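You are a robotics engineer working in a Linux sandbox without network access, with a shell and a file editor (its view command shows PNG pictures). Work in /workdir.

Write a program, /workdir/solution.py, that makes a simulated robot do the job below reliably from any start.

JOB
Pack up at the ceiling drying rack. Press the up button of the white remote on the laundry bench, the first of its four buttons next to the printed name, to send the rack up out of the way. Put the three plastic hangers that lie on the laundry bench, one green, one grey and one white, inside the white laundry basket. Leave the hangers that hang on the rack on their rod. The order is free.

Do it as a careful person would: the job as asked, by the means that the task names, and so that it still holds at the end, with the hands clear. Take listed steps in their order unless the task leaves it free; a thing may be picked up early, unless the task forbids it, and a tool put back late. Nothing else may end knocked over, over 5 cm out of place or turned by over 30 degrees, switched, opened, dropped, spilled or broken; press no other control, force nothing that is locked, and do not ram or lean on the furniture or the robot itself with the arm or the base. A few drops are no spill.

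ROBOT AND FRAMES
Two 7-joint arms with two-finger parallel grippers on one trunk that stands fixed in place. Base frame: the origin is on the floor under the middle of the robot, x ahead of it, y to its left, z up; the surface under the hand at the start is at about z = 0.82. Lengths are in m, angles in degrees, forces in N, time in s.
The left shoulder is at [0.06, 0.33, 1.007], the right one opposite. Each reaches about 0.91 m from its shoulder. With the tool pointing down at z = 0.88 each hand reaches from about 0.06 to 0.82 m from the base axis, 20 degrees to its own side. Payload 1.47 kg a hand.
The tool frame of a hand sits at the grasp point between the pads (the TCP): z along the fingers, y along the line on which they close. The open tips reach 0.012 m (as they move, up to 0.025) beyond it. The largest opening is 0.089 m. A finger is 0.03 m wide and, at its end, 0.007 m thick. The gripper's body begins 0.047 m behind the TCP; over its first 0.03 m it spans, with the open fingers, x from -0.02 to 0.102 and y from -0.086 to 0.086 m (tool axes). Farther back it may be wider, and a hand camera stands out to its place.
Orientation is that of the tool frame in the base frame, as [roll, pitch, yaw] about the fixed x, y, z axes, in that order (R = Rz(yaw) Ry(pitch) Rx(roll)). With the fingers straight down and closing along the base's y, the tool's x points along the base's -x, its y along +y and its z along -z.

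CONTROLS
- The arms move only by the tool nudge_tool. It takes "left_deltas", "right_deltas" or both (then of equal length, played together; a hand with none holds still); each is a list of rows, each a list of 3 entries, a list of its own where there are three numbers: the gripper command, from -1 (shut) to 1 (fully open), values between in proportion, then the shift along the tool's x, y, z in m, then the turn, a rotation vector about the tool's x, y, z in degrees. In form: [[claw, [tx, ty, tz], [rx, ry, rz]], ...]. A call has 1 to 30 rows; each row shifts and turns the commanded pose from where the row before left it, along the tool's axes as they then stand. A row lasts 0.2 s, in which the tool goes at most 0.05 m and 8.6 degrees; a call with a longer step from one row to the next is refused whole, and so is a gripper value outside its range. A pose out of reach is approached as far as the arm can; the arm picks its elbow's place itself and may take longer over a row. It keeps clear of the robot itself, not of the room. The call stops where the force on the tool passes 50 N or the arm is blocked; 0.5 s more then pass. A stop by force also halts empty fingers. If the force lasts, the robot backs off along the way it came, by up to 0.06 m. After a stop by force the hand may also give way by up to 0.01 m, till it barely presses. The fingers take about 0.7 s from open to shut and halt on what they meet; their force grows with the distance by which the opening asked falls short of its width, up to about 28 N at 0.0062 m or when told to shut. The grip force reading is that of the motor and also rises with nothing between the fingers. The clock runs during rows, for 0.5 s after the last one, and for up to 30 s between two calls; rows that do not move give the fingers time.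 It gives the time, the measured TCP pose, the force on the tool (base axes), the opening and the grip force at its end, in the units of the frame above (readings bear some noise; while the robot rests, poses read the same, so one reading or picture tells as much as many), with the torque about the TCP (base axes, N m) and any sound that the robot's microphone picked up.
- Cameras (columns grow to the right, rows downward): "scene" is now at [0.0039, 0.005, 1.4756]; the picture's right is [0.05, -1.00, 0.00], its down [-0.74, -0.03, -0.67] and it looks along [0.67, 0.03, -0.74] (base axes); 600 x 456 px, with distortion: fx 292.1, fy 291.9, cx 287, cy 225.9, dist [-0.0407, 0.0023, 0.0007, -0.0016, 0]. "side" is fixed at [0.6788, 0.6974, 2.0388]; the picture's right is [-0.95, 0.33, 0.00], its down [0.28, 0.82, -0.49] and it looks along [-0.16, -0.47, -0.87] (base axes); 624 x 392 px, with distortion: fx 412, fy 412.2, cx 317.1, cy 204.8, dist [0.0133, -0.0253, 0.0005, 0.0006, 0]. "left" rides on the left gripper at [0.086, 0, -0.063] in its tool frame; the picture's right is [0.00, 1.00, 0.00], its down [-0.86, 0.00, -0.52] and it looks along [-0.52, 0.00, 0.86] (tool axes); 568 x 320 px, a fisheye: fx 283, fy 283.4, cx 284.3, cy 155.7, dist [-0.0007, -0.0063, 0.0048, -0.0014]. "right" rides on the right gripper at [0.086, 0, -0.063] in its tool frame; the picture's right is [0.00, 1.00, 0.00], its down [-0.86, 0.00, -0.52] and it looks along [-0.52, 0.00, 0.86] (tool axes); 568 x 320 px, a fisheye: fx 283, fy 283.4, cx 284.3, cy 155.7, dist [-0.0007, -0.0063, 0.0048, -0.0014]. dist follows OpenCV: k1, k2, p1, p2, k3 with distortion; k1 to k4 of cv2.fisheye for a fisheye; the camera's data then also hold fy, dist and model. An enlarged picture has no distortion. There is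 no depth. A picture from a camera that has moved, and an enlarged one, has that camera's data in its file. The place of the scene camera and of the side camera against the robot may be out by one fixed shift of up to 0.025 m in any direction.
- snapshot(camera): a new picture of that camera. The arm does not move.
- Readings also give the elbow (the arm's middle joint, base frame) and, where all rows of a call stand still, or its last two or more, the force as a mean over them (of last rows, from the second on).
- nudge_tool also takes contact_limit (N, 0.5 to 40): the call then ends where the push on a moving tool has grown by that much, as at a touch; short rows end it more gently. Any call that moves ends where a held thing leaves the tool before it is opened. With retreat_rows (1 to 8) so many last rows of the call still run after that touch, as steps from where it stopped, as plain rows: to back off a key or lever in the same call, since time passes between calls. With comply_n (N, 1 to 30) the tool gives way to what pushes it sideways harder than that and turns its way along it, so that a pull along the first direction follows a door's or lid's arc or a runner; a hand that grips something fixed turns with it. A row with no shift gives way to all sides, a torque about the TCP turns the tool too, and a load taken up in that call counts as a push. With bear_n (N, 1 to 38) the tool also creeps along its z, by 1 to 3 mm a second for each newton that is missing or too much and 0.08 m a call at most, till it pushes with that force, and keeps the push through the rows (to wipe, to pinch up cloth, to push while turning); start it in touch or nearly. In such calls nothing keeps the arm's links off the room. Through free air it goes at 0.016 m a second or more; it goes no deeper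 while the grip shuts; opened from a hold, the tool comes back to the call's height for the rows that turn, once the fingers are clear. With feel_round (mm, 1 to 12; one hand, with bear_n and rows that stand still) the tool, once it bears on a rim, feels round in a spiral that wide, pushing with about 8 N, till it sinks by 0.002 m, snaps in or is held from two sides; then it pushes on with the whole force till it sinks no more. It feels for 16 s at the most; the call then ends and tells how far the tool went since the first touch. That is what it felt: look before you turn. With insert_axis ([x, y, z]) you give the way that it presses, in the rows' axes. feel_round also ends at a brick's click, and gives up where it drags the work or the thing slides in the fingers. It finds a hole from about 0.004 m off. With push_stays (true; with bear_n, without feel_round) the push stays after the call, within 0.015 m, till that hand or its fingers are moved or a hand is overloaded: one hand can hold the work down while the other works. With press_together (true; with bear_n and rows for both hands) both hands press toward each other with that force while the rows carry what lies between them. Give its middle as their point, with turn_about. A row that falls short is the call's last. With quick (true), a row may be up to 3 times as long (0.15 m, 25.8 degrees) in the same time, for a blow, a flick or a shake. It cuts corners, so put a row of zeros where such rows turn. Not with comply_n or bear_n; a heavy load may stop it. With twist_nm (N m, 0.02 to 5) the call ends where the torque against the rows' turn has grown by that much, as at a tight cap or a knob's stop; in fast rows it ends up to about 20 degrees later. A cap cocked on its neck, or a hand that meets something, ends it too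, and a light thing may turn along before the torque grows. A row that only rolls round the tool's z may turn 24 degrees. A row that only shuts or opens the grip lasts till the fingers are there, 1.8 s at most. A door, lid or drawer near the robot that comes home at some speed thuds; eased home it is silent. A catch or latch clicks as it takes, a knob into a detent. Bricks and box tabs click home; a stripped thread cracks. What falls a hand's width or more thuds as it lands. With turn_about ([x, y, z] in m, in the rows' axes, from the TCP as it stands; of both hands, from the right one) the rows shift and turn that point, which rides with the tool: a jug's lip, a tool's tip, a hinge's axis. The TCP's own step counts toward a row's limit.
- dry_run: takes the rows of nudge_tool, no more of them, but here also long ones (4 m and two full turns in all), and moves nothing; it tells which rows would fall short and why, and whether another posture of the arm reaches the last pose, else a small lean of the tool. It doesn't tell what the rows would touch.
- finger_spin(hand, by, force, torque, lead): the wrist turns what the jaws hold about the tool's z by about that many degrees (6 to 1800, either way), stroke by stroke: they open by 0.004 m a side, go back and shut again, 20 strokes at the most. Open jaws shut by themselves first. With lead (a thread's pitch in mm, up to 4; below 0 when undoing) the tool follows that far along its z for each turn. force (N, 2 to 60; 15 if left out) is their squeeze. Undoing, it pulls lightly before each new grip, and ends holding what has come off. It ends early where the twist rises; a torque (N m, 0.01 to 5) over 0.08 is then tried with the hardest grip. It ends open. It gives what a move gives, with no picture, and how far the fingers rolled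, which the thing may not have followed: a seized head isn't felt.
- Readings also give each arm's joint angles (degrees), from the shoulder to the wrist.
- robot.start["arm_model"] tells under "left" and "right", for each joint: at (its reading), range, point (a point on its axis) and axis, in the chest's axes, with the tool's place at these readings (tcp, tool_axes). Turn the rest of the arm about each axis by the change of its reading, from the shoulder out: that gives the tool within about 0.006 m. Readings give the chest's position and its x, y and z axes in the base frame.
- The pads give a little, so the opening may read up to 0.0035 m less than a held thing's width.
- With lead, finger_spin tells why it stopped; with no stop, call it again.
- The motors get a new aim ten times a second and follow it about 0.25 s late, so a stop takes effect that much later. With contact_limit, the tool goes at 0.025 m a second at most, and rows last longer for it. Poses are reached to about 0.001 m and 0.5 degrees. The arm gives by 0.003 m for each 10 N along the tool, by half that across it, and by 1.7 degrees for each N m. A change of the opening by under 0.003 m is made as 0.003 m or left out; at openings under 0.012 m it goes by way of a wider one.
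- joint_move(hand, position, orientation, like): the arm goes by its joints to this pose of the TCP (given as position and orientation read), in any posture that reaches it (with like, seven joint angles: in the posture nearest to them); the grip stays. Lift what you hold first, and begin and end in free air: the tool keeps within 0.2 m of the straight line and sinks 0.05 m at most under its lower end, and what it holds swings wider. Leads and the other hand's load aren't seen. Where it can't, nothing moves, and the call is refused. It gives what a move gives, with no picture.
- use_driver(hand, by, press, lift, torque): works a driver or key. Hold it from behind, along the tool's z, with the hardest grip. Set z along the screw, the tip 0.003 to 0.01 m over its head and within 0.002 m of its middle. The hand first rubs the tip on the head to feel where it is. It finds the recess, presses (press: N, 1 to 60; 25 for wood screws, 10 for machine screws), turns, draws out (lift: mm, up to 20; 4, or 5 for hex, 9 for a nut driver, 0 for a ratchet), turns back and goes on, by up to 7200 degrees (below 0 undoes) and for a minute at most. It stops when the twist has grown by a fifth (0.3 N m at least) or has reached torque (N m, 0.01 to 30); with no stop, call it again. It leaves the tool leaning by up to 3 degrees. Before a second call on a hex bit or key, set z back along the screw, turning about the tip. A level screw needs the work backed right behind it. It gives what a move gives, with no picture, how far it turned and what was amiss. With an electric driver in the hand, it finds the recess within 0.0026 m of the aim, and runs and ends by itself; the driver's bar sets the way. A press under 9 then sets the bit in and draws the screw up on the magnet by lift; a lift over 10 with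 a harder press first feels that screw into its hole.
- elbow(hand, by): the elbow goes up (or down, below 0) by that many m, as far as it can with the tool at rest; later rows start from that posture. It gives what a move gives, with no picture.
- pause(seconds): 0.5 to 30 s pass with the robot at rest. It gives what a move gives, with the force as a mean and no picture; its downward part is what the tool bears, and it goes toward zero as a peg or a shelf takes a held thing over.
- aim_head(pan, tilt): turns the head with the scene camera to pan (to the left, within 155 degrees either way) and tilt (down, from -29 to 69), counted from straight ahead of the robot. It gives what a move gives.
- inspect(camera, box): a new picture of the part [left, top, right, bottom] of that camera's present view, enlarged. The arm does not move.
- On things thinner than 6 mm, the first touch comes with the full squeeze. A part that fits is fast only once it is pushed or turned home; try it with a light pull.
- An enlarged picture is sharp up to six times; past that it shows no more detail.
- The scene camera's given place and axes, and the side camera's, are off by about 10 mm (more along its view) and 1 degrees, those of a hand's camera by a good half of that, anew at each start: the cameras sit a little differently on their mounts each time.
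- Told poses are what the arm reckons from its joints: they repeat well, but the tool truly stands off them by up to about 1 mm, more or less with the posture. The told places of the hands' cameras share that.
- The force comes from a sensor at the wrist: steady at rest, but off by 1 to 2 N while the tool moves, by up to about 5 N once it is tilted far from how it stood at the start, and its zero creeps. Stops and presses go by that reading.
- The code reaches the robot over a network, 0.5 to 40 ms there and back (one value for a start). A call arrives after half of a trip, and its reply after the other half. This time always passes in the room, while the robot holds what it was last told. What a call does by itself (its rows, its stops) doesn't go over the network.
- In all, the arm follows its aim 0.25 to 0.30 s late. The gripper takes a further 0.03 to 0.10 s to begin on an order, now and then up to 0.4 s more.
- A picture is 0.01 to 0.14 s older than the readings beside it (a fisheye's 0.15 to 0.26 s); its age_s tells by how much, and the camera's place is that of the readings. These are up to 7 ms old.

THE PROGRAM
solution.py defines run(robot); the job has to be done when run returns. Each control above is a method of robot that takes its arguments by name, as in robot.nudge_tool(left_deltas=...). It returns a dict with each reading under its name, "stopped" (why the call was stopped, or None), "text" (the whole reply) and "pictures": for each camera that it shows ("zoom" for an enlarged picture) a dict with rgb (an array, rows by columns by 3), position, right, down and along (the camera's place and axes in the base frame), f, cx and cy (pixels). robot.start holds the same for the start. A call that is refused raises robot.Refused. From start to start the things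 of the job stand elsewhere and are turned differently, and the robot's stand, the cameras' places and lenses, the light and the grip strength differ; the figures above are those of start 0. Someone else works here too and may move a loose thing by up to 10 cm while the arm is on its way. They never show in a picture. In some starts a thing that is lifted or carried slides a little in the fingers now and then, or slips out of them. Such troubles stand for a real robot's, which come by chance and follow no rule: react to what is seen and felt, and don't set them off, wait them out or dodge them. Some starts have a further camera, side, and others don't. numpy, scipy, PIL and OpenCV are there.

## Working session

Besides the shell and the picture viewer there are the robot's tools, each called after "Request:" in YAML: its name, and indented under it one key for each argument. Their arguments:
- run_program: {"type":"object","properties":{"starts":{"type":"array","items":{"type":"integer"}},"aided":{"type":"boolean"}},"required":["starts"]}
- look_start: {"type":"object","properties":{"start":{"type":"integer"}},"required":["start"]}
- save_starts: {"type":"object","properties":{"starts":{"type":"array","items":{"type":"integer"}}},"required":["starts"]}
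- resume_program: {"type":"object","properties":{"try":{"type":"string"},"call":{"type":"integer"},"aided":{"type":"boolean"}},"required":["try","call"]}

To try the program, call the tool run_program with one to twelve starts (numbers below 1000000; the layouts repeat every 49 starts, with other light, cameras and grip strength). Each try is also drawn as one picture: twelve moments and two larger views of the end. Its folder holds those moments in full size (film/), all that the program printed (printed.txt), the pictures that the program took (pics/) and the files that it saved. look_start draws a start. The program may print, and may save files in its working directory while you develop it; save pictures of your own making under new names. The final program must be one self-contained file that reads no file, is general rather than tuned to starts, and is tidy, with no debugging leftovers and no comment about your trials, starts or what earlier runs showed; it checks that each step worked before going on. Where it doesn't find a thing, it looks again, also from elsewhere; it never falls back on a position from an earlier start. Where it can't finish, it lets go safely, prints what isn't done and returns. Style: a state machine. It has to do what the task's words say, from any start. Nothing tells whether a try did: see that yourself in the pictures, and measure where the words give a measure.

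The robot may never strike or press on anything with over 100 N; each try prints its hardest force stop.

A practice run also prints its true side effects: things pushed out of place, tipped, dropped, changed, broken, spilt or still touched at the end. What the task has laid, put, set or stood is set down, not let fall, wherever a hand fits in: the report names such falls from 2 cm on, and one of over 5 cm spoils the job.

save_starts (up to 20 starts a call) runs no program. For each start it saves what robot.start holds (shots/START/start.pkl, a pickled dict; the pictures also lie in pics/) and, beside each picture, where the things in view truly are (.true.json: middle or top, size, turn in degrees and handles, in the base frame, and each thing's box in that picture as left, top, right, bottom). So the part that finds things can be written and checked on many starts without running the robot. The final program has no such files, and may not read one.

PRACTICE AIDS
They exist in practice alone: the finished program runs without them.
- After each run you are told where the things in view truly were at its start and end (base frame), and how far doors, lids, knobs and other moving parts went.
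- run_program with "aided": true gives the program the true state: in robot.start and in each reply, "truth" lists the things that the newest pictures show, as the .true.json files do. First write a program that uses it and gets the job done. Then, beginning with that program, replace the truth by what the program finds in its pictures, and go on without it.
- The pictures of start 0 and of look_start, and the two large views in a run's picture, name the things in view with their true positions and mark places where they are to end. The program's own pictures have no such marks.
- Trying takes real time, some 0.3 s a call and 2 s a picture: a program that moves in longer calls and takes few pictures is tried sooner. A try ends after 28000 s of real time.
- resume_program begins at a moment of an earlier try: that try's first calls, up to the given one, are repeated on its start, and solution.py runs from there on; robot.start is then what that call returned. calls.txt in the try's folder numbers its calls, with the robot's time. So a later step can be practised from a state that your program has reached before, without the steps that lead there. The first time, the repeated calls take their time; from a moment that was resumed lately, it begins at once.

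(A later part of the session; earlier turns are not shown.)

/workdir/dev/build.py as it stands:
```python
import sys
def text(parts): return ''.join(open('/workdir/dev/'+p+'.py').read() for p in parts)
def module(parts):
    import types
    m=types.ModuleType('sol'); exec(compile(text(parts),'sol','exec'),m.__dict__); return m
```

```bash
cd /workdir; cat dev/p2_vision.py
```

```text
# ---------------------------------------------------------------- outlines

class Outline:
    """Edge points of a thing in its own frame. Each edge has its brighter side on its left."""

    def __init__(self, lines, spacing):
        points, tangents = [], []
        for line in lines:
            line = resample(np.pad(line, ((0, 0), (0, 3 - line.shape[1]))), spacing)
            points.append((line[1:] + line[:-1]) / 2)
            tangents.append(unit(np.diff(line, axis=0)))
        self.points, self.tangents = np.vstack(points), np.vstack(tangents)


def hanger_outline(least_width, spacing):
    lines = []
    for bar in hanger_bars():
        bar = resample(bar, 0.004)
        left = unit(np.gradient(bar[:, :2], axis=0)) @ [[0, 1], [-1, 0]]
        half = np.maximum(bar[:, 2:], least_width) / 2
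        lines += [bar[:, :2] - half * left, (bar[:, :2] + half * left)[::-1]]
    return Outline(lines, spacing)


def remote_outline():
    rings = [(button + rounded_box(0.0075, 0.0075, 0.0075))[::-1] for button in REMOTE_BUTTONS]
    return Outline([rounded_box(*REMOTE_HALF, 0.006)] + rings, 0.004)


def finger_outline():
    """The open fingers as their hand's camera sees them."""
    inner, outer, tip = FULL_GAP / 2 + 0.0005, FULL_GAP / 2 + 0.0075, -TIP_OPEN
    edges = np.array([[(0.015, outer, tip + 0.016), (0.015, outer, tip + 0.002)],
                      [(0.015, outer - 0.001, tip), (0.015, inner + 0.002, tip)],
                      [(0.011, inner, tip), (-0.012, inner, tip)],
                      [(-0.015, inner, tip + 0.004), (-0.015, inner, tip + 0.024)]])
    return Outline([*edges, *(edges[:, ::-1] * [1, -1, 1])], 0.001)


HANGER_OUTLINE = hanger_outline(0.0, 0.006)
HANGER_ROUGH_OUTLINE = hanger_outline(0.011, 0.008)
RIM_OUTLINE = Outline([rounded_box(*BASKET_RIM), rounded_box(*BASKET_MOUTH)[::-1]], 0.012)
REMOTE_OUTLINE = remote_outline()
FINGER_OUTLINE = finger_outline()


# ---------------------------------------------------------------- pictures

def edge_field(image, blur, faint):
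    """The gradient, scaled so that any clear edge gives about 1 at its middle."""
    image = cv2.GaussianBlur(image, (0, 0), blur)
    field = np.dstack([cv2.Sobel(image, cv2.CV_32F, *order, scale=1 / 8) for order in ((1, 0), (0, 1))])
    size = 2 * round(2 * blur) + 1
    strongest = cv2.dilate(np.linalg.norm(field, axis=2), np.ones((size, size), np.uint8))
    return field / (strongest + faint / blur)[..., None]


def read_at(image, u, v):
    return cv2.remap(image, np.float32(np.atleast_2d(u)), np.float32(np.atleast_2d(v)), cv2.INTER_LINEAR)


class View:
    """One picture with its camera. "pale" is high on all that lacks the wood's colour."""

    def __init__(self, picture):
        self.picture = picture
        self.position = np.array(picture["position"], float)
        self.axes = np.array([picture[name] for name in ("right", "down", "along")], float).T
        red, _, blue = np.log(picture["rgb"].astype(np.float32) + 12).transpose(2, 0, 1)
        self.channels = {"pale": blue - red, "bright": blue}
        self.fields = {}
        self.fisheye = picture.get("model") == "fisheye"
        self.clear = np.pad(np.ones(np.array(red.shape) - 4, np.float32), 2)
        if self.fisheye:
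            v, u = np.indices(red.shape)
            self.clear[np.hypot(u - picture["cx"], v - picture["cy"]) > 61 * DEG * picture["f"]] = 0

    def project(self, points):
        """Pixel columns and rows of the points; far off the picture for those behind it."""
        picture = self.picture
        x, y, z = np.moveaxis((points - self.position) @ self.axes, -1, 0)
        off_axis = np.hypot(x, y) + 1e-9
        angle = np.arctan2(off_axis, z)
        k = picture.get("dist")
        if self.fisheye:
            t = angle ** 2
            scale = angle * (1 + t * (k[0] + t * (k[1] + t * (k[2] + t * k[3])))) / off_axis
            a, b = x * scale, y * scale
        else:
            a, b = x / np.maximum(z, 1e-3), y / np.maximum(z, 1e-3)
            if k is not None:
                t = np.minimum(a * a + b * b, 4.0)
                scale = 1 + t * (k[0] + t * (k[1] + t * k[4]))
                a, b = (a * scale + 2 * k[2] * a * b + k[3] * (t + 2 * a * a),
                        b * scale + 2 * k[3] * a * b + k[2] * (t + 2 * b * b))
        u = picture["cx"] + picture["f"] * a
        v = picture["cy"] + picture.get("fy", picture["f"]) * b
        return np.where(angle < (100 if self.fisheye else 62) * DEG, u, -1000.0), v

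    def without(self, points, rim):
        """This view less the convex shape that the points span and so many pixels round it."""
        u, v = self.project(points)
        view = copy.copy(self)
        view.clear = self.clear.copy()
        if (u > -1000).sum() >= 3:
            hull = cv2.convexHull(np.int32(np.c_[u, v][u > -1000]))
            cv2.fillConvexPoly(view.clear, hull, 0)
            cv2.polylines(view.clear, [hull], True, 0, 2 * rim + 1)
        return view

    def edges_along(self, outline, poses, channel, blur):
        """For each pose and outline point: how well an edge agrees there, and whether it shows."""
        if (channel, blur) not in self.fields:
            self.fields[channel, blur] = edge_field(self.channels[channel], blur, 0.008)
        count = len(outline.points)
        both = np.vstack([outline.points, outline.points + 0.001 * outline.tangents])
        u, v = self.project(to_room(np.atleast_2d(poses), both))
        left = unit(np.stack([v[:, count:] - v[:, :count], u[:, :count] - u[:, count:]], -1))
        u, v = u[:, :count], v[:, :count]
        shows = read_at(self.clear, u, v)
        return (read_at(self.fields[channel, blur], u, v) * left).sum(-1) * shows, shows

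    def from_above(self, image, z, area, step):
        """The image as it would look from straight above if all lay at height z."""
        x, y = np.meshgrid(np.arange(area[0], area[1], step), np.arange(area[2], area[3], step))
        u, v = self.project(np.dstack([x, y, np.full_like(x, z)]))
        return read_at(image, u, v), read_at(self.clear, u, v)


def agreement(views, outline, poses, channel, blur, least_share):
    """The mean edge agreement over what shows of the outline; less where little of it shows."""
    seen = [view.edges_along(outline, poses, channel, blur) for view in views]
    shows = sum(shows.sum(1) for _, shows in seen)
    return sum(agrees.sum(1) for agrees, _ in seen) / np.maximum(shows, least_share * len(outline.points))


def climb(score, start, spread, rounds=10, tries=120):
    """Cross-entropy search for the best pose near a start. A spread of 0 holds an entry fixed."""
    noise = np.random.default_rng(0)
    best, middle, shape = np.array(start, float), np.array(start, float), np.diag(np.square(spread))
    for _ in range(rounds):
        poses = noise.multivariate_normal(middle, shape, tries)
        poses[0] = best
        ranked = poses[np.argsort(-score(poses))[:tries // 8]]
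        best, middle = ranked[0], ranked.mean(0)
        shape = 0.3 * shape + 0.7 * np.cov(ranked.T)
    return best


def fit(views, outline, channel, start, spread, least_share):
    """The pose near the start at which the outline fits best, and its agreement."""
    pose = start
    for blur, share in ((2.0, 1.0), (1.0, 0.3)):
        pose = climb(lambda poses: agreement(views, outline, poses, channel, blur, least_share),
                     pose, share * np.array(spread), rounds=7)
    return pose, agreement(views, outline, pose, channel, 1.0, least_share)[0]


def scan(view, outline, channel, z, area, yaws, step, least_share, count):
    """The most promising level poses of an outline at height z with their middle in the area."""
    half = math.ceil(np.linalg.norm(outline.points, axis=1).max() / step) + 1
    wide = np.array(area) + half * step * np.array([-1, 1, -1, 1])
    image, shows = view.from_above(view.channels[channel], z, wide, step / 2)
    image, shows = cv2.pyrDown(image), np.float32(cv2.erode(shows, np.ones((7, 7)))[::2, ::2] > 0.5)
    field = edge_field(image, 1.0, 0.008) * shows[..., None]
    layers = (field[..., 0].copy(), field[..., 1].copy(), shows)
    scores = []
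    for yaw in yaws:
        turn = axes_of(pose_of(0, 0, 0, yaw)).T
        cells = np.rint(outline.points @ turn / step).astype(int) + half
        tangents = outline.tangents @ turn
        sums = []
        for layer, weights in zip(layers, (-tangents[:, 1], tangents[:, 0], 1.0)):
            kernel = np.zeros((2 * half + 1, 2 * half + 1), np.float32)
            np.add.at(kernel, (cells[:, 1], cells[:, 0]), weights)
            sums.append(cv2.matchTemplate(layer, kernel, cv2.TM_CCORR))
        scores.append((sums[0] + sums[1]) / np.maximum(sums[2], least_share * len(cells)))
    scores, poses, near = np.array(scores), [], round(0.02 / step)
    for _ in range(count):
        turn, row, column = np.unravel_index(scores.argmax(), scores.shape)
        poses.append(pose_of(area[0] + column * step, area[2] + row * step, z, yaws[turn]))
        alike = np.abs(wrap(yaws - yaws[turn])) < 15 * DEG
        scores[alike, max(row - near, 0):row + near + 1, max(column - near, 0):column + near + 1] = -1
    return poses


def around(pose, reach):
    return pose[0] - reach, pose[0] + reach, pose[1] - reach, pose[1] + reach


def hand_camera_shift(view, hand_pose):
    """How far a hand's camera sits from its told place, in the hand's axes, by its open fingers."""
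    pose = climb(lambda poses: agreement([view], FINGER_OUTLINE, poses, "bright", 5.0, 1.0),
                 hand_pose, [0.005] * 3 + [0] * 3)
    pose, score = fit([view], FINGER_OUTLINE, "bright", pose, [0.0015] * 3 + [0] * 3, 1.0)
    return -to_local(hand_pose, pose[:3]), score


def without_fingers(view, hand_pose, gap):
    tip = np.interp(gap, [0.036, 0.058, FULL_GAP], [TIP_NARROW, 0.0227, TIP_OPEN])
    for sign in (-1, 1):
        for section in ([(0, 0), (0.008, 0), (0, 0.04), (0.010, 0.04)],
                        [(0, 0.02), (0.018, 0.02), (0, 0.07), (0.035, 0.07)]):
            corners = np.array([[x, sign * (gap / 2 + y), z - tip] for x in (-0.016, 0.016) for y, z in section])
            view = view.without(to_room(hand_pose, corners), 3)
    return view


def without_basket(view, basket):
    rings = [np.c_[ring, np.full(len(ring), z)] for ring, z in (
        (resample(rounded_box(*BASKET_RIM), 0.03), 0.0), (resample(rounded_box(*BASKET_RIM), 0.03), -0.02),
        (resample(rounded_box(*BASKET_FLOOR), 0.03), -BASKET_HEIGHT))]
    return view.without(to_room(basket, np.vstack(rings)), 3)


# ---------------------------------------------------------------- finding things

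ALL_YAWS = np.arange(0, 360, 3) * DEG
LYING_Z = BENCH_Z + HANGER_THICKNESS / 2
RIM_SEEN, HANGER_SEEN, REMOTE_SEEN = 0.3, 0.4, 0.45  # the least agreement that counts as a find


def best_of(fits):
    return max(fits, key=lambda found: found[1])


def find_rim(view, area, yaws, height_spread=0.0):
    starts = scan(view, RIM_OUTLINE, "bright", RIM_Z, area, yaws, 0.006, 0.5, 3)
    spread = [0.008, 0.008, height_spread, 0.03, 0, 0]
    return best_of(fit([view], RIM_OUTLINE, "bright", start, spread, 0.5) for start in starts)


def find_remote(view, area):
    starts = scan(view, REMOTE_OUTLINE, "bright", BENCH_Z + REMOTE_TOP, area, ALL_YAWS[::2], 0.003, 0.8, 4)
    return best_of(fit([view], REMOTE_OUTLINE, "bright", start, [0.003, 0.003, 0, 0.06, 0, 0], 0.8)
                   for start in starts)


def find_hangers(view, area, yaws=ALL_YAWS, count=4):
    """Hangers that lie level on the bench, as pairs of pose and agreement, the clearest first."""
    starts = scan(view, HANGER_ROUGH_OUTLINE, "pale", LYING_Z, area, yaws, 0.005, 0.4, count)
    fits = [fit([view], HANGER_OUTLINE, "pale", start, [0.004, 0.004, 0, 0.025, 0, 0], 0.35) for start in starts]
    return distinct(fits)


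def hanger_offset(one, other):
    """How far the points of a hanger lie apart in two poses, at the most."""
    return np.linalg.norm(to_room(one, HANGER_POINTS) - to_room(other, HANGER_POINTS), axis=1).max()


def distinct(fits):
    kept = []
    for pose, score in sorted(fits, key=lambda found: -found[1]):
        if score > HANGER_SEEN and all(hanger_offset(pose, other) > 0.05 for other, _ in kept):
            kept.append((pose, score))
    return kept


def lowest_rod_elevation(view):
    """The angle above the horizon of the lowest long level bar ahead, which is the rack's rod."""
    azimuths, elevations = np.arange(-30, 30, 0.2) * DEG, np.arange(-10, 36, 0.2) * DEG
    across, up = np.meshgrid(np.tan(azimuths), np.tan(elevations))
    u, v = view.project(view.position + np.dstack([np.ones_like(up), across, up]))
    image = cv2.GaussianBlur(read_at(view.channels["bright"], u, v), (0, 0), sigmaX=3, sigmaY=1)
    shows = cv2.erode(read_at(view.clear, u, v), np.ones((15, 15)))
    darker = np.minimum(np.roll(image, 5, 0), np.roll(image, -5, 0)) - image
    lines = cv2.HoughLines(np.uint8((darker > 0.06) & (shows > 0.5)), 1, 0.5 * DEG, int(0.6 * len(azimuths)),
                           min_theta=84 * DEG, max_theta=96 * DEG)
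    if lines is None:
        return elevations[-1]
    rho, theta = lines[:, 0].T
    rows = (rho - len(azimuths) / 2 * np.cos(theta)) / np.sin(theta)
    return elevations[0] + rows.min() * 0.2 * DEG
```

```bash
cd /workdir; cat dev/p3_plan.py; cat dev/base.py; cat dev/t1.py; cat dev/data.py; cat dev/cam.py
```

```text
# ---------------------------------------------------------------- arm model and paths

SHOULDER = {hand: np.array([0.06, 0.33 * SIDE[hand], 1.007]) for hand in HANDS}
UPPER_ARM, FOREARM, FOREARM_BEND = 0.2977, 0.3512, 12.75 * DEG
WRIST_BACK, WRIST_ASIDE = 0.247, 0.076
MOST_STRETCH = 0.628  # from the shoulder to the wrist
MOST_TWIST = 155 * DEG  # of the hand against the arm's heading
MARGIN = 0.035
POSE_SCALE = np.array([1, 1, 1, 0.2, 0.3, 0.3])


def hanger_spheres():
    bars = [resample(bar, 0.025) for bar in hanger_bars()]
    hook = np.array([[0, 50, 4], [-20, 80, 6], [20, 80, 6], [-14, 101, 6], [14, 101, 6], [0, 106, 4]]) / 1000
    flat = np.vstack(bars + [hook])
    return np.c_[flat[:, :2], np.zeros(len(flat))], flat[:, 2] / 2


HANGER_POINTS, HANGER_RADII = hanger_spheres()


def hand_spheres(gap):
    pairs = np.array([[0, gap / 2 + 0.004, -0.010, 0.016], [0, gap / 2 + 0.010, 0.020, 0.020],
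                      [0, gap / 4 + 0.035, 0.060, 0.030], [0, 0.020, 0.105, 0.045]])
    singles = np.array([[0, 0, 0.155, 0.046], [0, 0, 0.205, 0.046], [0, 0, 0.255, 0.046],
                        [0.086, 0, 0.065, 0.028], [0.055, 0, 0.110, 0.025], [-0.045, 0, 0.125, 0.025]])
    spheres = np.vstack([pairs, pairs * [1, -1, 1, 1], singles])
    return spheres[:, :3], spheres[:, 3]


def arm_spheres(hand, poses):
    """Spheres round the links with the elbow up, and how far the arm is stretched."""
    shoulder, up = SHOULDER[hand], axes_of(poses)[:, :, 2]
    flange = poses[:, :3] + WRIST_BACK * up
    forearm = unit(flange - shoulder)
    for _ in range(3):
        wrist = flange - WRIST_ASIDE * unit(forearm - (forearm * up).sum(1, keepdims=True) * up)
        stretch = np.linalg.norm(wrist - shoulder, axis=1, keepdims=True)
        along = (wrist - shoulder) / stretch
        aside = unit(np.cross([0.0, 0.0, 1.0], along))
        ahead = np.minimum((UPPER_ARM ** 2 - FOREARM ** 2 + stretch ** 2) / (2 * stretch), UPPER_ARM)
        elbow = shoulder + ahead * along + np.sqrt(np.maximum(UPPER_ARM ** 2 - ahead ** 2, 0)) * np.cross(along, aside)
        direct = unit(wrist - elbow)
        forearm = math.cos(FOREARM_BEND) * direct - math.sin(FOREARM_BEND) * np.cross(direct, aside)
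    spheres = [(wrist - back * forearm + sign * wide * aside, radius) for sign in (-1, 1)
               for back, wide, radius in ((0, 0.04, 0.048), (0.06, 0.04, 0.048), (0.12, 0.02, 0.048))]
    spheres += [(wrist - back * forearm, 0.052) for back in (0.18, 0.24, 0.30)]
    spheres += [(elbow + sign * 0.04 * aside, 0.06) for sign in (-1, 1)] + [((elbow + shoulder) / 2, 0.06)]
    return np.stack([centre for centre, _ in spheres], 1), np.array([r for _, r in spheres]), stretch[:, 0]


def arm_heading(hand, poses):
    return np.arctan2(poses[..., 1] - SHOULDER[hand][1], poses[..., 0] - SHOULDER[hand][0])


def within_twist(hand, pose):
    """The same pose with the yaw that the wrist can reach."""
    heading = arm_heading(hand, pose)
    return pose_of(*pose[:3], heading + wrap(pose[3] - heading), pose[4:])


def hinge(values):
    return np.square(np.maximum(values, 0))


class Planner:
    """Judges a hand's poses and bends its paths. "held" is a hanger's pose in the hand's frame."""

    def __init__(self, hand, basket, gap, held=None):
        self.hand, self.basket = hand, basket
        self.points, self.radii = hand_spheres(gap)
        if held is not None:
            self.points = np.vstack([self.points, to_room(held, HANGER_POINTS)])
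            self.radii = np.r_[self.radii, HANGER_RADII]

    def measure(self, poses):
        """Each sphere's room to the basket, the carried spheres, and the excess stretch and twist."""
        links, link_radii, stretch = arm_spheres(self.hand, poses)
        carried = to_room(poses, self.points)
        room = basket_distance(self.basket, np.concatenate([links, carried], 1)) - np.r_[link_radii, self.radii]
        twist = np.abs(poses[:, 3] - arm_heading(self.hand, poses))
        return room, carried, stretch - MOST_STRETCH, twist - MOST_TWIST

    def strain(self, poses, lowest=0.0):
        room, carried, stretch, twist = self.measure(poses)
        near_trunk = hinge(0.18 - carried[..., 0]).sum(1)
        low = hinge(BENCH_Z + lowest - (carried[..., 2] - self.radii)).sum(1) if lowest else 0
        return (hinge(MARGIN - room).sum(1) + near_trunk + low + 30 * hinge(stretch) + 0.2 * hinge(twist)
                + 0.004 * np.square(poses[:, 4:]).sum(1))

    def worst(self, path):
        """The least room along a path; below 0 where it touches the basket or is out of reach."""
        room, _, stretch, twist = self.measure(np.atleast_2d(path))
        return min(room.min(), 0.015 - stretch.max(), (15 * DEG - twist.max()) / 5)

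    def ease(self, poses, free, lowest=0.0):
        """Moves the free entries of a row of poses a little and evenly, to lessen their strain."""
        probes = np.vstack([np.zeros(6), 2e-4 * np.eye(6)])

        def cost(flat):
            shifts = flat.reshape(-1, 6) * free
            tried = poses + (shifts + probes[:, None]) / POSE_SCALE
            strain = self.strain(tried.reshape(-1, 6), lowest).reshape(7, -1)
            steps = np.diff(shifts, axis=0)
            slope = (strain[1:] - strain[0]).T / 2e-4 + 0.02 * shifts
            slope[1:] += 0.4 * steps
            slope[:-1] -= 0.4 * steps
            total = strain[0].sum() + 0.01 * np.square(shifts).sum() + 0.2 * np.square(steps).sum()
            return total, (slope * free).ravel()

        found = minimize(cost, np.zeros(poses.size), jac=True, method="L-BFGS-B",
                         bounds=[(-0.2, 0.2)] * poses.size, options={"maxiter": 50, "ftol": 1e-7})
        return poses + found.x.reshape(-1, 6) * free / POSE_SCALE

    def path(self, vias, free_end=(0, 0, 0, 0, 0, 0)):
        poses = resample(np.array(vias) * POSE_SCALE, 0.03) / POSE_SCALE
        free = np.ones_like(poses)
        free[0], free[-1] = 0, free_end
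        return self.ease(poses, free, lowest=0.025)

import math, pickle, time
import numpy as np, cv2
from scipy.spatial.transform import Rotation as Rot

def rpy(o): return Rot.from_euler('xyz', o, degrees=True).as_matrix()
def down(yaw, pitch=0.0):
    """tool pointing down, its x axis at heading yaw; pitch>0 swings the camera's view toward straight down"""
    return Rot.from_euler('z', yaw, degrees=True).as_matrix() @ np.diag([1., -1., -1.]) @ Rot.from_euler('y', pitch, degrees=True).as_matrix()

class Bot:
    def __init__(s, robot):
        s.r = robot; s.last = robot.start; s.claw = {'left': 1.0, 'right': 1.0}; s.n = 0
    def pose(s, h): return np.array(s.last[h + '_position']), rpy(s.last[h + '_orientation'])
    def call(s, name, **kw):
        res = getattr(s.r, name)(**kw); s.n += 1
        if 'left_position' in res: s.last = res
        return res
    def rows(s, h, way, claw=None, step=0.045, turn=8.0):
        p, R = s.pose(h); rows = []
        if claw is not None: s.claw[h] = claw
        for q, Q in way:
            q = np.array(q, float); Q = R if Q is None else Q
            rv = Rot.from_matrix(R.T @ Q).as_rotvec(degrees=True)
            n = max(1, math.ceil(np.linalg.norm(q - p) / step), math.ceil(np.linalg.norm(rv) / turn))
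            d = (q - p) / n; dR = Rot.from_rotvec(rv / n, degrees=True).as_matrix()
            for i in range(n):
                rows.append([s.claw[h], (R.T @ d).tolist(), (rv / n).tolist()]); R = R @ dR
            p = q
        return rows
    def go(s, h, way, claw=None, step=0.045, turn=8.0, **kw):
        rows = s.rows(h, way, claw, step, turn)
        for i in range(0, len(rows), 30):
            res = s.call('nudge_tool', **{h + '_deltas': rows[i:i + 30]}, **kw)
            if res['stopped']: print('STOP', res['stopped']); break
        return res
    def grip(s, h, claw, n=1):
        s.claw[h] = claw
        return s.call('nudge_tool', **{h + '_deltas': [[claw, [0, 0, 0], [0, 0, 0]]] * n})
from build import *; from data import *; from cam import load; import time, glob
from scipy.spatial.transform import Rotation as Rot
m=module(['p1_head','p2_vision','p3_plan']); S=[];E1=[]
np.set_printoptions(precision=2,suppress=True,linewidth=200)
print([round(m.lowest_rod_elevation(m.View(load(f)))/m.DEG,1) for f in sorted(glob.glob('../runs/007_start0/pics/0[1-9]*scene.png'))])
for n in starts():
    if n>58: continue
    s,th=get(n); x,y,yaw=basket(th); t0=time.time()
    sv=m.View(s['pictures']['scene']); ps,qs=m.find_rim(sv,(0.3,0.9,-0.3,0.3),np.arange(-90,90,3)*m.DEG,0.01); V=[]
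    for c in ('left','right'):
        v=m.View(s['pictures'][c]); R=Rot.from_euler('xyz',s[c+'_orientation'],degrees=True).as_matrix()
        tool=m.pose_from_axes(s[c+'_position'],R*[1,-1,-1])
        sh,sc=m.hand_camera_shift(v,tool); S.append(np.r_[sh*1000,sc]); v.position=v.position+m.axes_of(tool)@sh
        V.append(m.without_fingers(v,tool,0.0889))
    p,q=m.best_of(m.fit(V,m.RIM_OUTLINE,'bright',m.find_rim(v,m.around(ps,0.09),ps[3]+np.arange(-6,7,2)*m.DEG)[0],[.004,.004,0,.01,0,0],1.0) for v in V)
    e=np.r_[(ps[:3]-[x,y,1.09])*1000,np.degrees(ps[3])-yaw,qs,(p[:2]-[x,y])*1000,np.degrees(p[3])-yaw,q]
    if n%49 not in (8,23): E1.append(e)
    if n%49 in (8,23) or abs(e[5:7]).max()>4 or q<0.45 or qs<0.4: print(n,e,round(time.time()-t0,1))
S,E=map(np.array,(S,E1))
print(S.mean(0),S.std(0),np.abs(S).max(0),S[:,3].min())
print(E.mean(0),E.std(0),np.abs(E).max(0),E.min(0),sep='\n')
import pickle,json,glob,os
import numpy as np
def starts():
    return sorted(int(x) for x in os.listdir('/workdir/shots') if os.path.exists(f'/workdir/shots/{x}/start.pkl'))
def get(n):
    s=pickle.load(open(f'/workdir/shots/{n}/start.pkl','rb')); th={}
    for f in glob.glob(f'/workdir/shots/{n}/pics/*.true.json'):
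        for t in json.load(open(f))['things']: th[(t['name'],tuple(t.get('centre',[])))]=t
    return s,list(th.values())
def basket(th):
    b=[t for t in th if t['name']=='laundry basket'][0]; h=np.array(b['handles']); d=h[0]-h[1]
    yaw=(np.degrees(np.arctan2(d[1],d[0]))+90)%180-90
    return b['centre'][0],b['centre'][1],yaw
import numpy as np, cv2, json
def project(pic, P):
    d = np.asarray(P, float) - np.asarray(pic['position'])
    x, y, z = d @ np.asarray(pic['right']), d @ np.asarray(pic['down']), d @ np.asarray(pic['along'])
    k = pic.get('dist'); model = pic.get('model')
    if model == 'fisheye':
        r = np.hypot(x, y) + 1e-12; t = np.arctan2(r, z); t2 = t * t
        s = t * (1 + t2 * (k[0] + t2 * (k[1] + t2 * (k[2] + t2 * k[3])))) / r
        a, b, ok = x * s, y * s, t < 1.15
    else:
        zz = np.maximum(z, 1e-6); a, b = x / zz, y / zz; r2 = a * a + b * b; ok = (z > 0) & (r2 < 2.6)
        if k is not None:
            s = 1 + r2 * (k[0] + r2 * (k[1] + r2 * k[4]))
            a, b = a * s + 2 * k[2] * a * b + k[3] * (r2 + 2 * a * a), b * s + k[2] * (r2 + 2 * b * b) + 2 * k[3] * a * b
    u, v = pic['cx'] + pic['f'] * a, pic['cy'] + pic.get('fy', pic['f']) * b
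    h, w = pic['rgb'].shape[:2]
    return u, v, ok & (u >= 0) & (v >= 0) & (u <= w - 1) & (v <= h - 1)
def ortho(pic, c, yaw, us, vs, z):
    a = np.radians(yaw); ex = np.array([np.cos(a), np.sin(a), 0]); ey = np.array([-np.sin(a), np.cos(a), 0])
    U, V = np.meshgrid(us, vs)
    P = np.array([c[0], c[1], z]) + U[..., None] * ex + V[..., None] * ey
    u, v, ok = project(pic, P)
    im = cv2.remap(pic['rgb'], u.astype('f4'), v.astype('f4'), cv2.INTER_CUBIC); im[~ok] = 0
    return im
def load(path):
    p = json.load(open(path[:-4] + '.json')); p['rgb'] = cv2.imread(path)[..., ::-1].copy()
    for k in ('position', 'right', 'down', 'along'): p[k] = np.array(p[k])
    return p
```

```bash
cd /workdir; cat dev/x3.py; cat dev/mosaic.py; for r in runs/*; do echo $r; ls $r $r/pics | tr '\n' ' '; echo; done; cat shots/0/pics/*left.true.json | head -c 3000
```

```text
def run(robot):
    b = Bot(robot); log = []
    def keep(tag, res, h=None):
        log.append((tag, res))
        ls = [l for l in res['text'].split('\n') if not l.startswith(('chest','head', {'left':'right_','right':'left_',None:'zzz'}[h])) and 'elbow' not in l and 'allow' not in l]
        print('==', tag, ' | '.join(ls).replace('left_','').replace('right_',''))
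    def snap(c, tag='snap'):
        res = b.call('snapshot', camera=c); log.append((tag, res))
        print('   T', [(t['centre'], t['yaw'], t['tilt'], t['foot_top_z']) for t in res['truth'] if 'hanger' in t['name']])
        return res
    L = 'left'; R = 'right'
    def hp(c, yaw, u, v):
        a = np.radians(yaw); return [c[0] + u*np.cos(a) - v*np.sin(a), c[1] + u*np.sin(a) + v*np.cos(a)]
    b.go(R, [([0.36, -0.25, 1.28], down(100)), ([0.42, -0.44, 1.28], down(0)), ([0.45, -0.44, 1.25], down(-90))])
    keep('l1', b.go(L, [([0.36, 0.15, 1.3], down(-130)), ([0.52, 0.016, 1.3], down(-84, 31))]), L)
    snap(L)
    keep('l1', b.go(L, [([0.42, 0.44, 1.28], down(0)), ([0.42, 0.44, 1.25], down(90))]), L)
    # green by the inner bar
    g = hp([0.492, -0.424], -86, 0, -0.045)
    b.go(R, [(g + [0.95], down(-86)), (g + [0.856], down(-86))], claw=-0.2)
    keep('touch', b.go(R, [(g + [0.83], down(-86))], step=0.003, contact_limit=3), R)
    z = b.pose(R)[0][2]
    keep('up', b.go(R, [(g + [z + 0.0007], down(-86))]), R)
    keep('shut', b.grip(R, -1), R); keep('shut', b.grip(R, -1, 3), R)
    snap(R)
    keep('lift', b.go(R, [(g + [0.87], down(-86)), ([g[0], g[1] - 0.03, 0.95], None), ([g[0], g[1] - 0.03, 1.17], None)], step=0.03), R)
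    keep('rest', b.grip(R, -1, 3), R)
    snap(R); snap('scene')
    q = hp([0.56, 0.016], 6, 0, -0.045)
    keep('over', b.go(R, [(q + [1.17], down(6))], step=0.03), R)
    snap('scene')
    keep('in', b.go(R, [(q + [0.90], down(6))], step=0.03), R)
    keep('down', b.go(R, [(q + [0.84], down(6))], step=0.004, contact_limit=3), R)
    snap('scene'); snap('side'); snap(R)
    keep('open', b.grip(R, -0.3, 2), R)
    keep('out', b.go(R, [(q + [1.0], down(6))], step=0.03), R)
    snap(R)
    keep('out', b.go(R, [(q + [1.2], down(6)), ([0.42, -0.44, 1.25], down(-86))]), R)
    # white by the shoulder
    g = hp([0.461, 0.436], -86, 0.105, -0.030); yaw = 94 - 17
    b.go(L, [(g + [0.95], down(yaw)), (g + [0.856], down(yaw))], claw=-0.1)
    keep('touch', b.go(L, [(g + [0.83], down(yaw))], step=0.003, contact_limit=3), L)
    z = b.pose(L)[0][2]
    keep('up', b.go(L, [(g + [z + 0.0007], down(yaw))]), L)
    keep('shut', b.grip(L, -1), L); keep('shut', b.grip(L, -1, 3), L)
    snap(L)
    keep('lift', b.go(L, [(g + [0.87], None), ([g[0], g[1] + 0.03, 0.95], None), ([g[0], g[1] + 0.03, 1.17], None)], step=0.03), L)
    keep('rest', b.grip(L, -1, 3), L)
    snap(L); snap('scene')
    q = hp([0.56, 0.016], 186, 0.105, -0.030); yaw = 6 - 17
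    keep('over', b.go(L, [(q + [1.17], down(yaw))], step=0.03), L)
    keep('in', b.go(L, [(q + [0.90], down(yaw))], step=0.03), L)
    keep('down', b.go(L, [(q + [0.84], down(yaw))], step=0.004, contact_limit=3), L)
    snap('scene'); snap('side'); snap(L)
    keep('open', b.grip(L, -0.1, 2), L)
    keep('out', b.go(L, [(q + [1.0], down(yaw))], step=0.03), L)
    snap(L)
    keep('out', b.go(L, [(q + [1.2], down(yaw)), ([0.42, 0.44, 1.25], down(86))]), L)
    snap('scene')
    pickle.dump(log, open('log.pkl', 'wb'))
import sys,cv2,numpy as np
def mosaic(files,out,cols=3,w=600,labels=None):
    ims=[]
    for i,f in enumerate(files):
        im=cv2.imread(f) if isinstance(f,str) else f
        im=cv2.resize(im,(w,int(im.shape[0]*w/im.shape[1])),interpolation=cv2.INTER_AREA if w<im.shape[1] else cv2.INTER_CUBIC)
        if labels: cv2.putText(im,str(labels[i]),(5,22),0,0.7,(0,0,255),2)
        ims.append(im)
    h=max(i.shape[0] for i in ims)
    ims=[np.pad(i,((0,h-i.shape[0]),(0,0),(0,0))) for i in ims]
    while len(ims)%cols: ims.append(np.zeros_like(ims[0]))
    cv2.imwrite(out,np.vstack([np.hstack(ims[i:i+cols]) for i in range(0,len(ims),cols)]))
runs/005_start0
runs/005_start0: calls.txt film film.png log.pkl pics printed.txt solution.py  runs/005_start0/pics: 000_left.json 000_left.png 000_right.json 000_right.png 000_scene.json 000_scene.png 000_side.json 000_side.png 007_left.json 007_left.png 008_zoom.json 008_zoom.png 010_zoom.json 010_zoom.png 
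runs/006_start0
runs/006_start0: calls.txt film film.png log.pkl pics printed.txt solution.py  runs/006_start0/pics: 000_left.json 000_left.png 000_right.json 000_right.png 000_scene.json 000_scene.png 000_side.json 000_side.png 011_left.json 011_left.png 012_zoom.json 012_zoom.png 014_left.json 014_left.png 015_zoom.json 015_zoom.png 017_right.json 017_right.png 018_zoom.json 018_zoom.png 021_right.json 021_right.png 022_side.json 022_side.png 
runs/007_start0
runs/007_start0: calls.txt film film.png log.pkl pics printed.txt solution.py  runs/007_start0/pics: 000_left.json 000_left.png 000_right.json 000_right.png 000_scene.json 000_scene.png 000_side.json 000_side.png 008_scene.json 008_scene.png 010_scene.json 010_scene.png 049_left.json 049_left.png 054_scene.json 054_scene.png 056_scene.json 056_scene.png 058_scene.json 058_scene.png 060_scene.json 060_scene.png 062_scene.json 062_scene.png 064_scene.json 064_scene.png 
runs/008_start0
runs/008_start0: calls.txt film film.png log.pkl pics printed.txt solution.py  runs/008_start0/pics: 000_left.json 000_left.png 000_right.json 000_right.png 000_scene.json 000_scene.png 000_side.json 000_side.png 006_left.json 006_left.png 015_right.json 015_right.png 019_right.json 019_right.png 020_scene.json 020_scene.png 022_scene.json 022_scene.png 026_scene.json 026_scene.png 027_side.json 027_side.png 028_right.json 028_right.png 031_right.json 031_right.png 039_left.json 039_left.png 043_left.json 043_left.png 044_scene.json 044_scene.png 049_scene.json 049_scene.png 050_side.json 050_side.png 051_left.json 051_left.png 054_left.json 054_left.png 057_scene.json 057_scene.png 
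{"time_s": 0.0, "things": [{"name": "plastic hanger", "centre": [0.492, -0.424, 0.823], "size": [0.409, 0.006, 0.215], "yaw": -86.0, "tilt": 90, "foot_top_z": [0.82, 0.826], "box": [19, 103, 61, 141]}, {"name": "laundry basket", "centre": [0.56, 0.016, 0.955], "size": [0.58, 0.39, 0.27], "yaw": -174.0, "tilt": 0, "foot_top_z": [0.82, 1.09], "handles": [[0.838, 0.047, 1.075], [0.281, -0.016, 1.075]], "box": [60, 46, 365, 339]}, {"name": "plastic hanger", "centre": [0.721, -0.398, 0.823], "size": [0.409, 0.006, 0.215], "yaw": -86.0, "tilt": 90, "foot_top_z": [0.82, 0.826], "box": [51, 176, 161, 214]}, {"name": "plastic hanger", "centre": [0.461, 0.436, 0.823], "size": [0.409, 0.006, 0.215], "yaw": -86.0, "tilt": 90, "foot_top_z": [0.82, 0.826], "box": [351, 69, 512, 170]}]}
```

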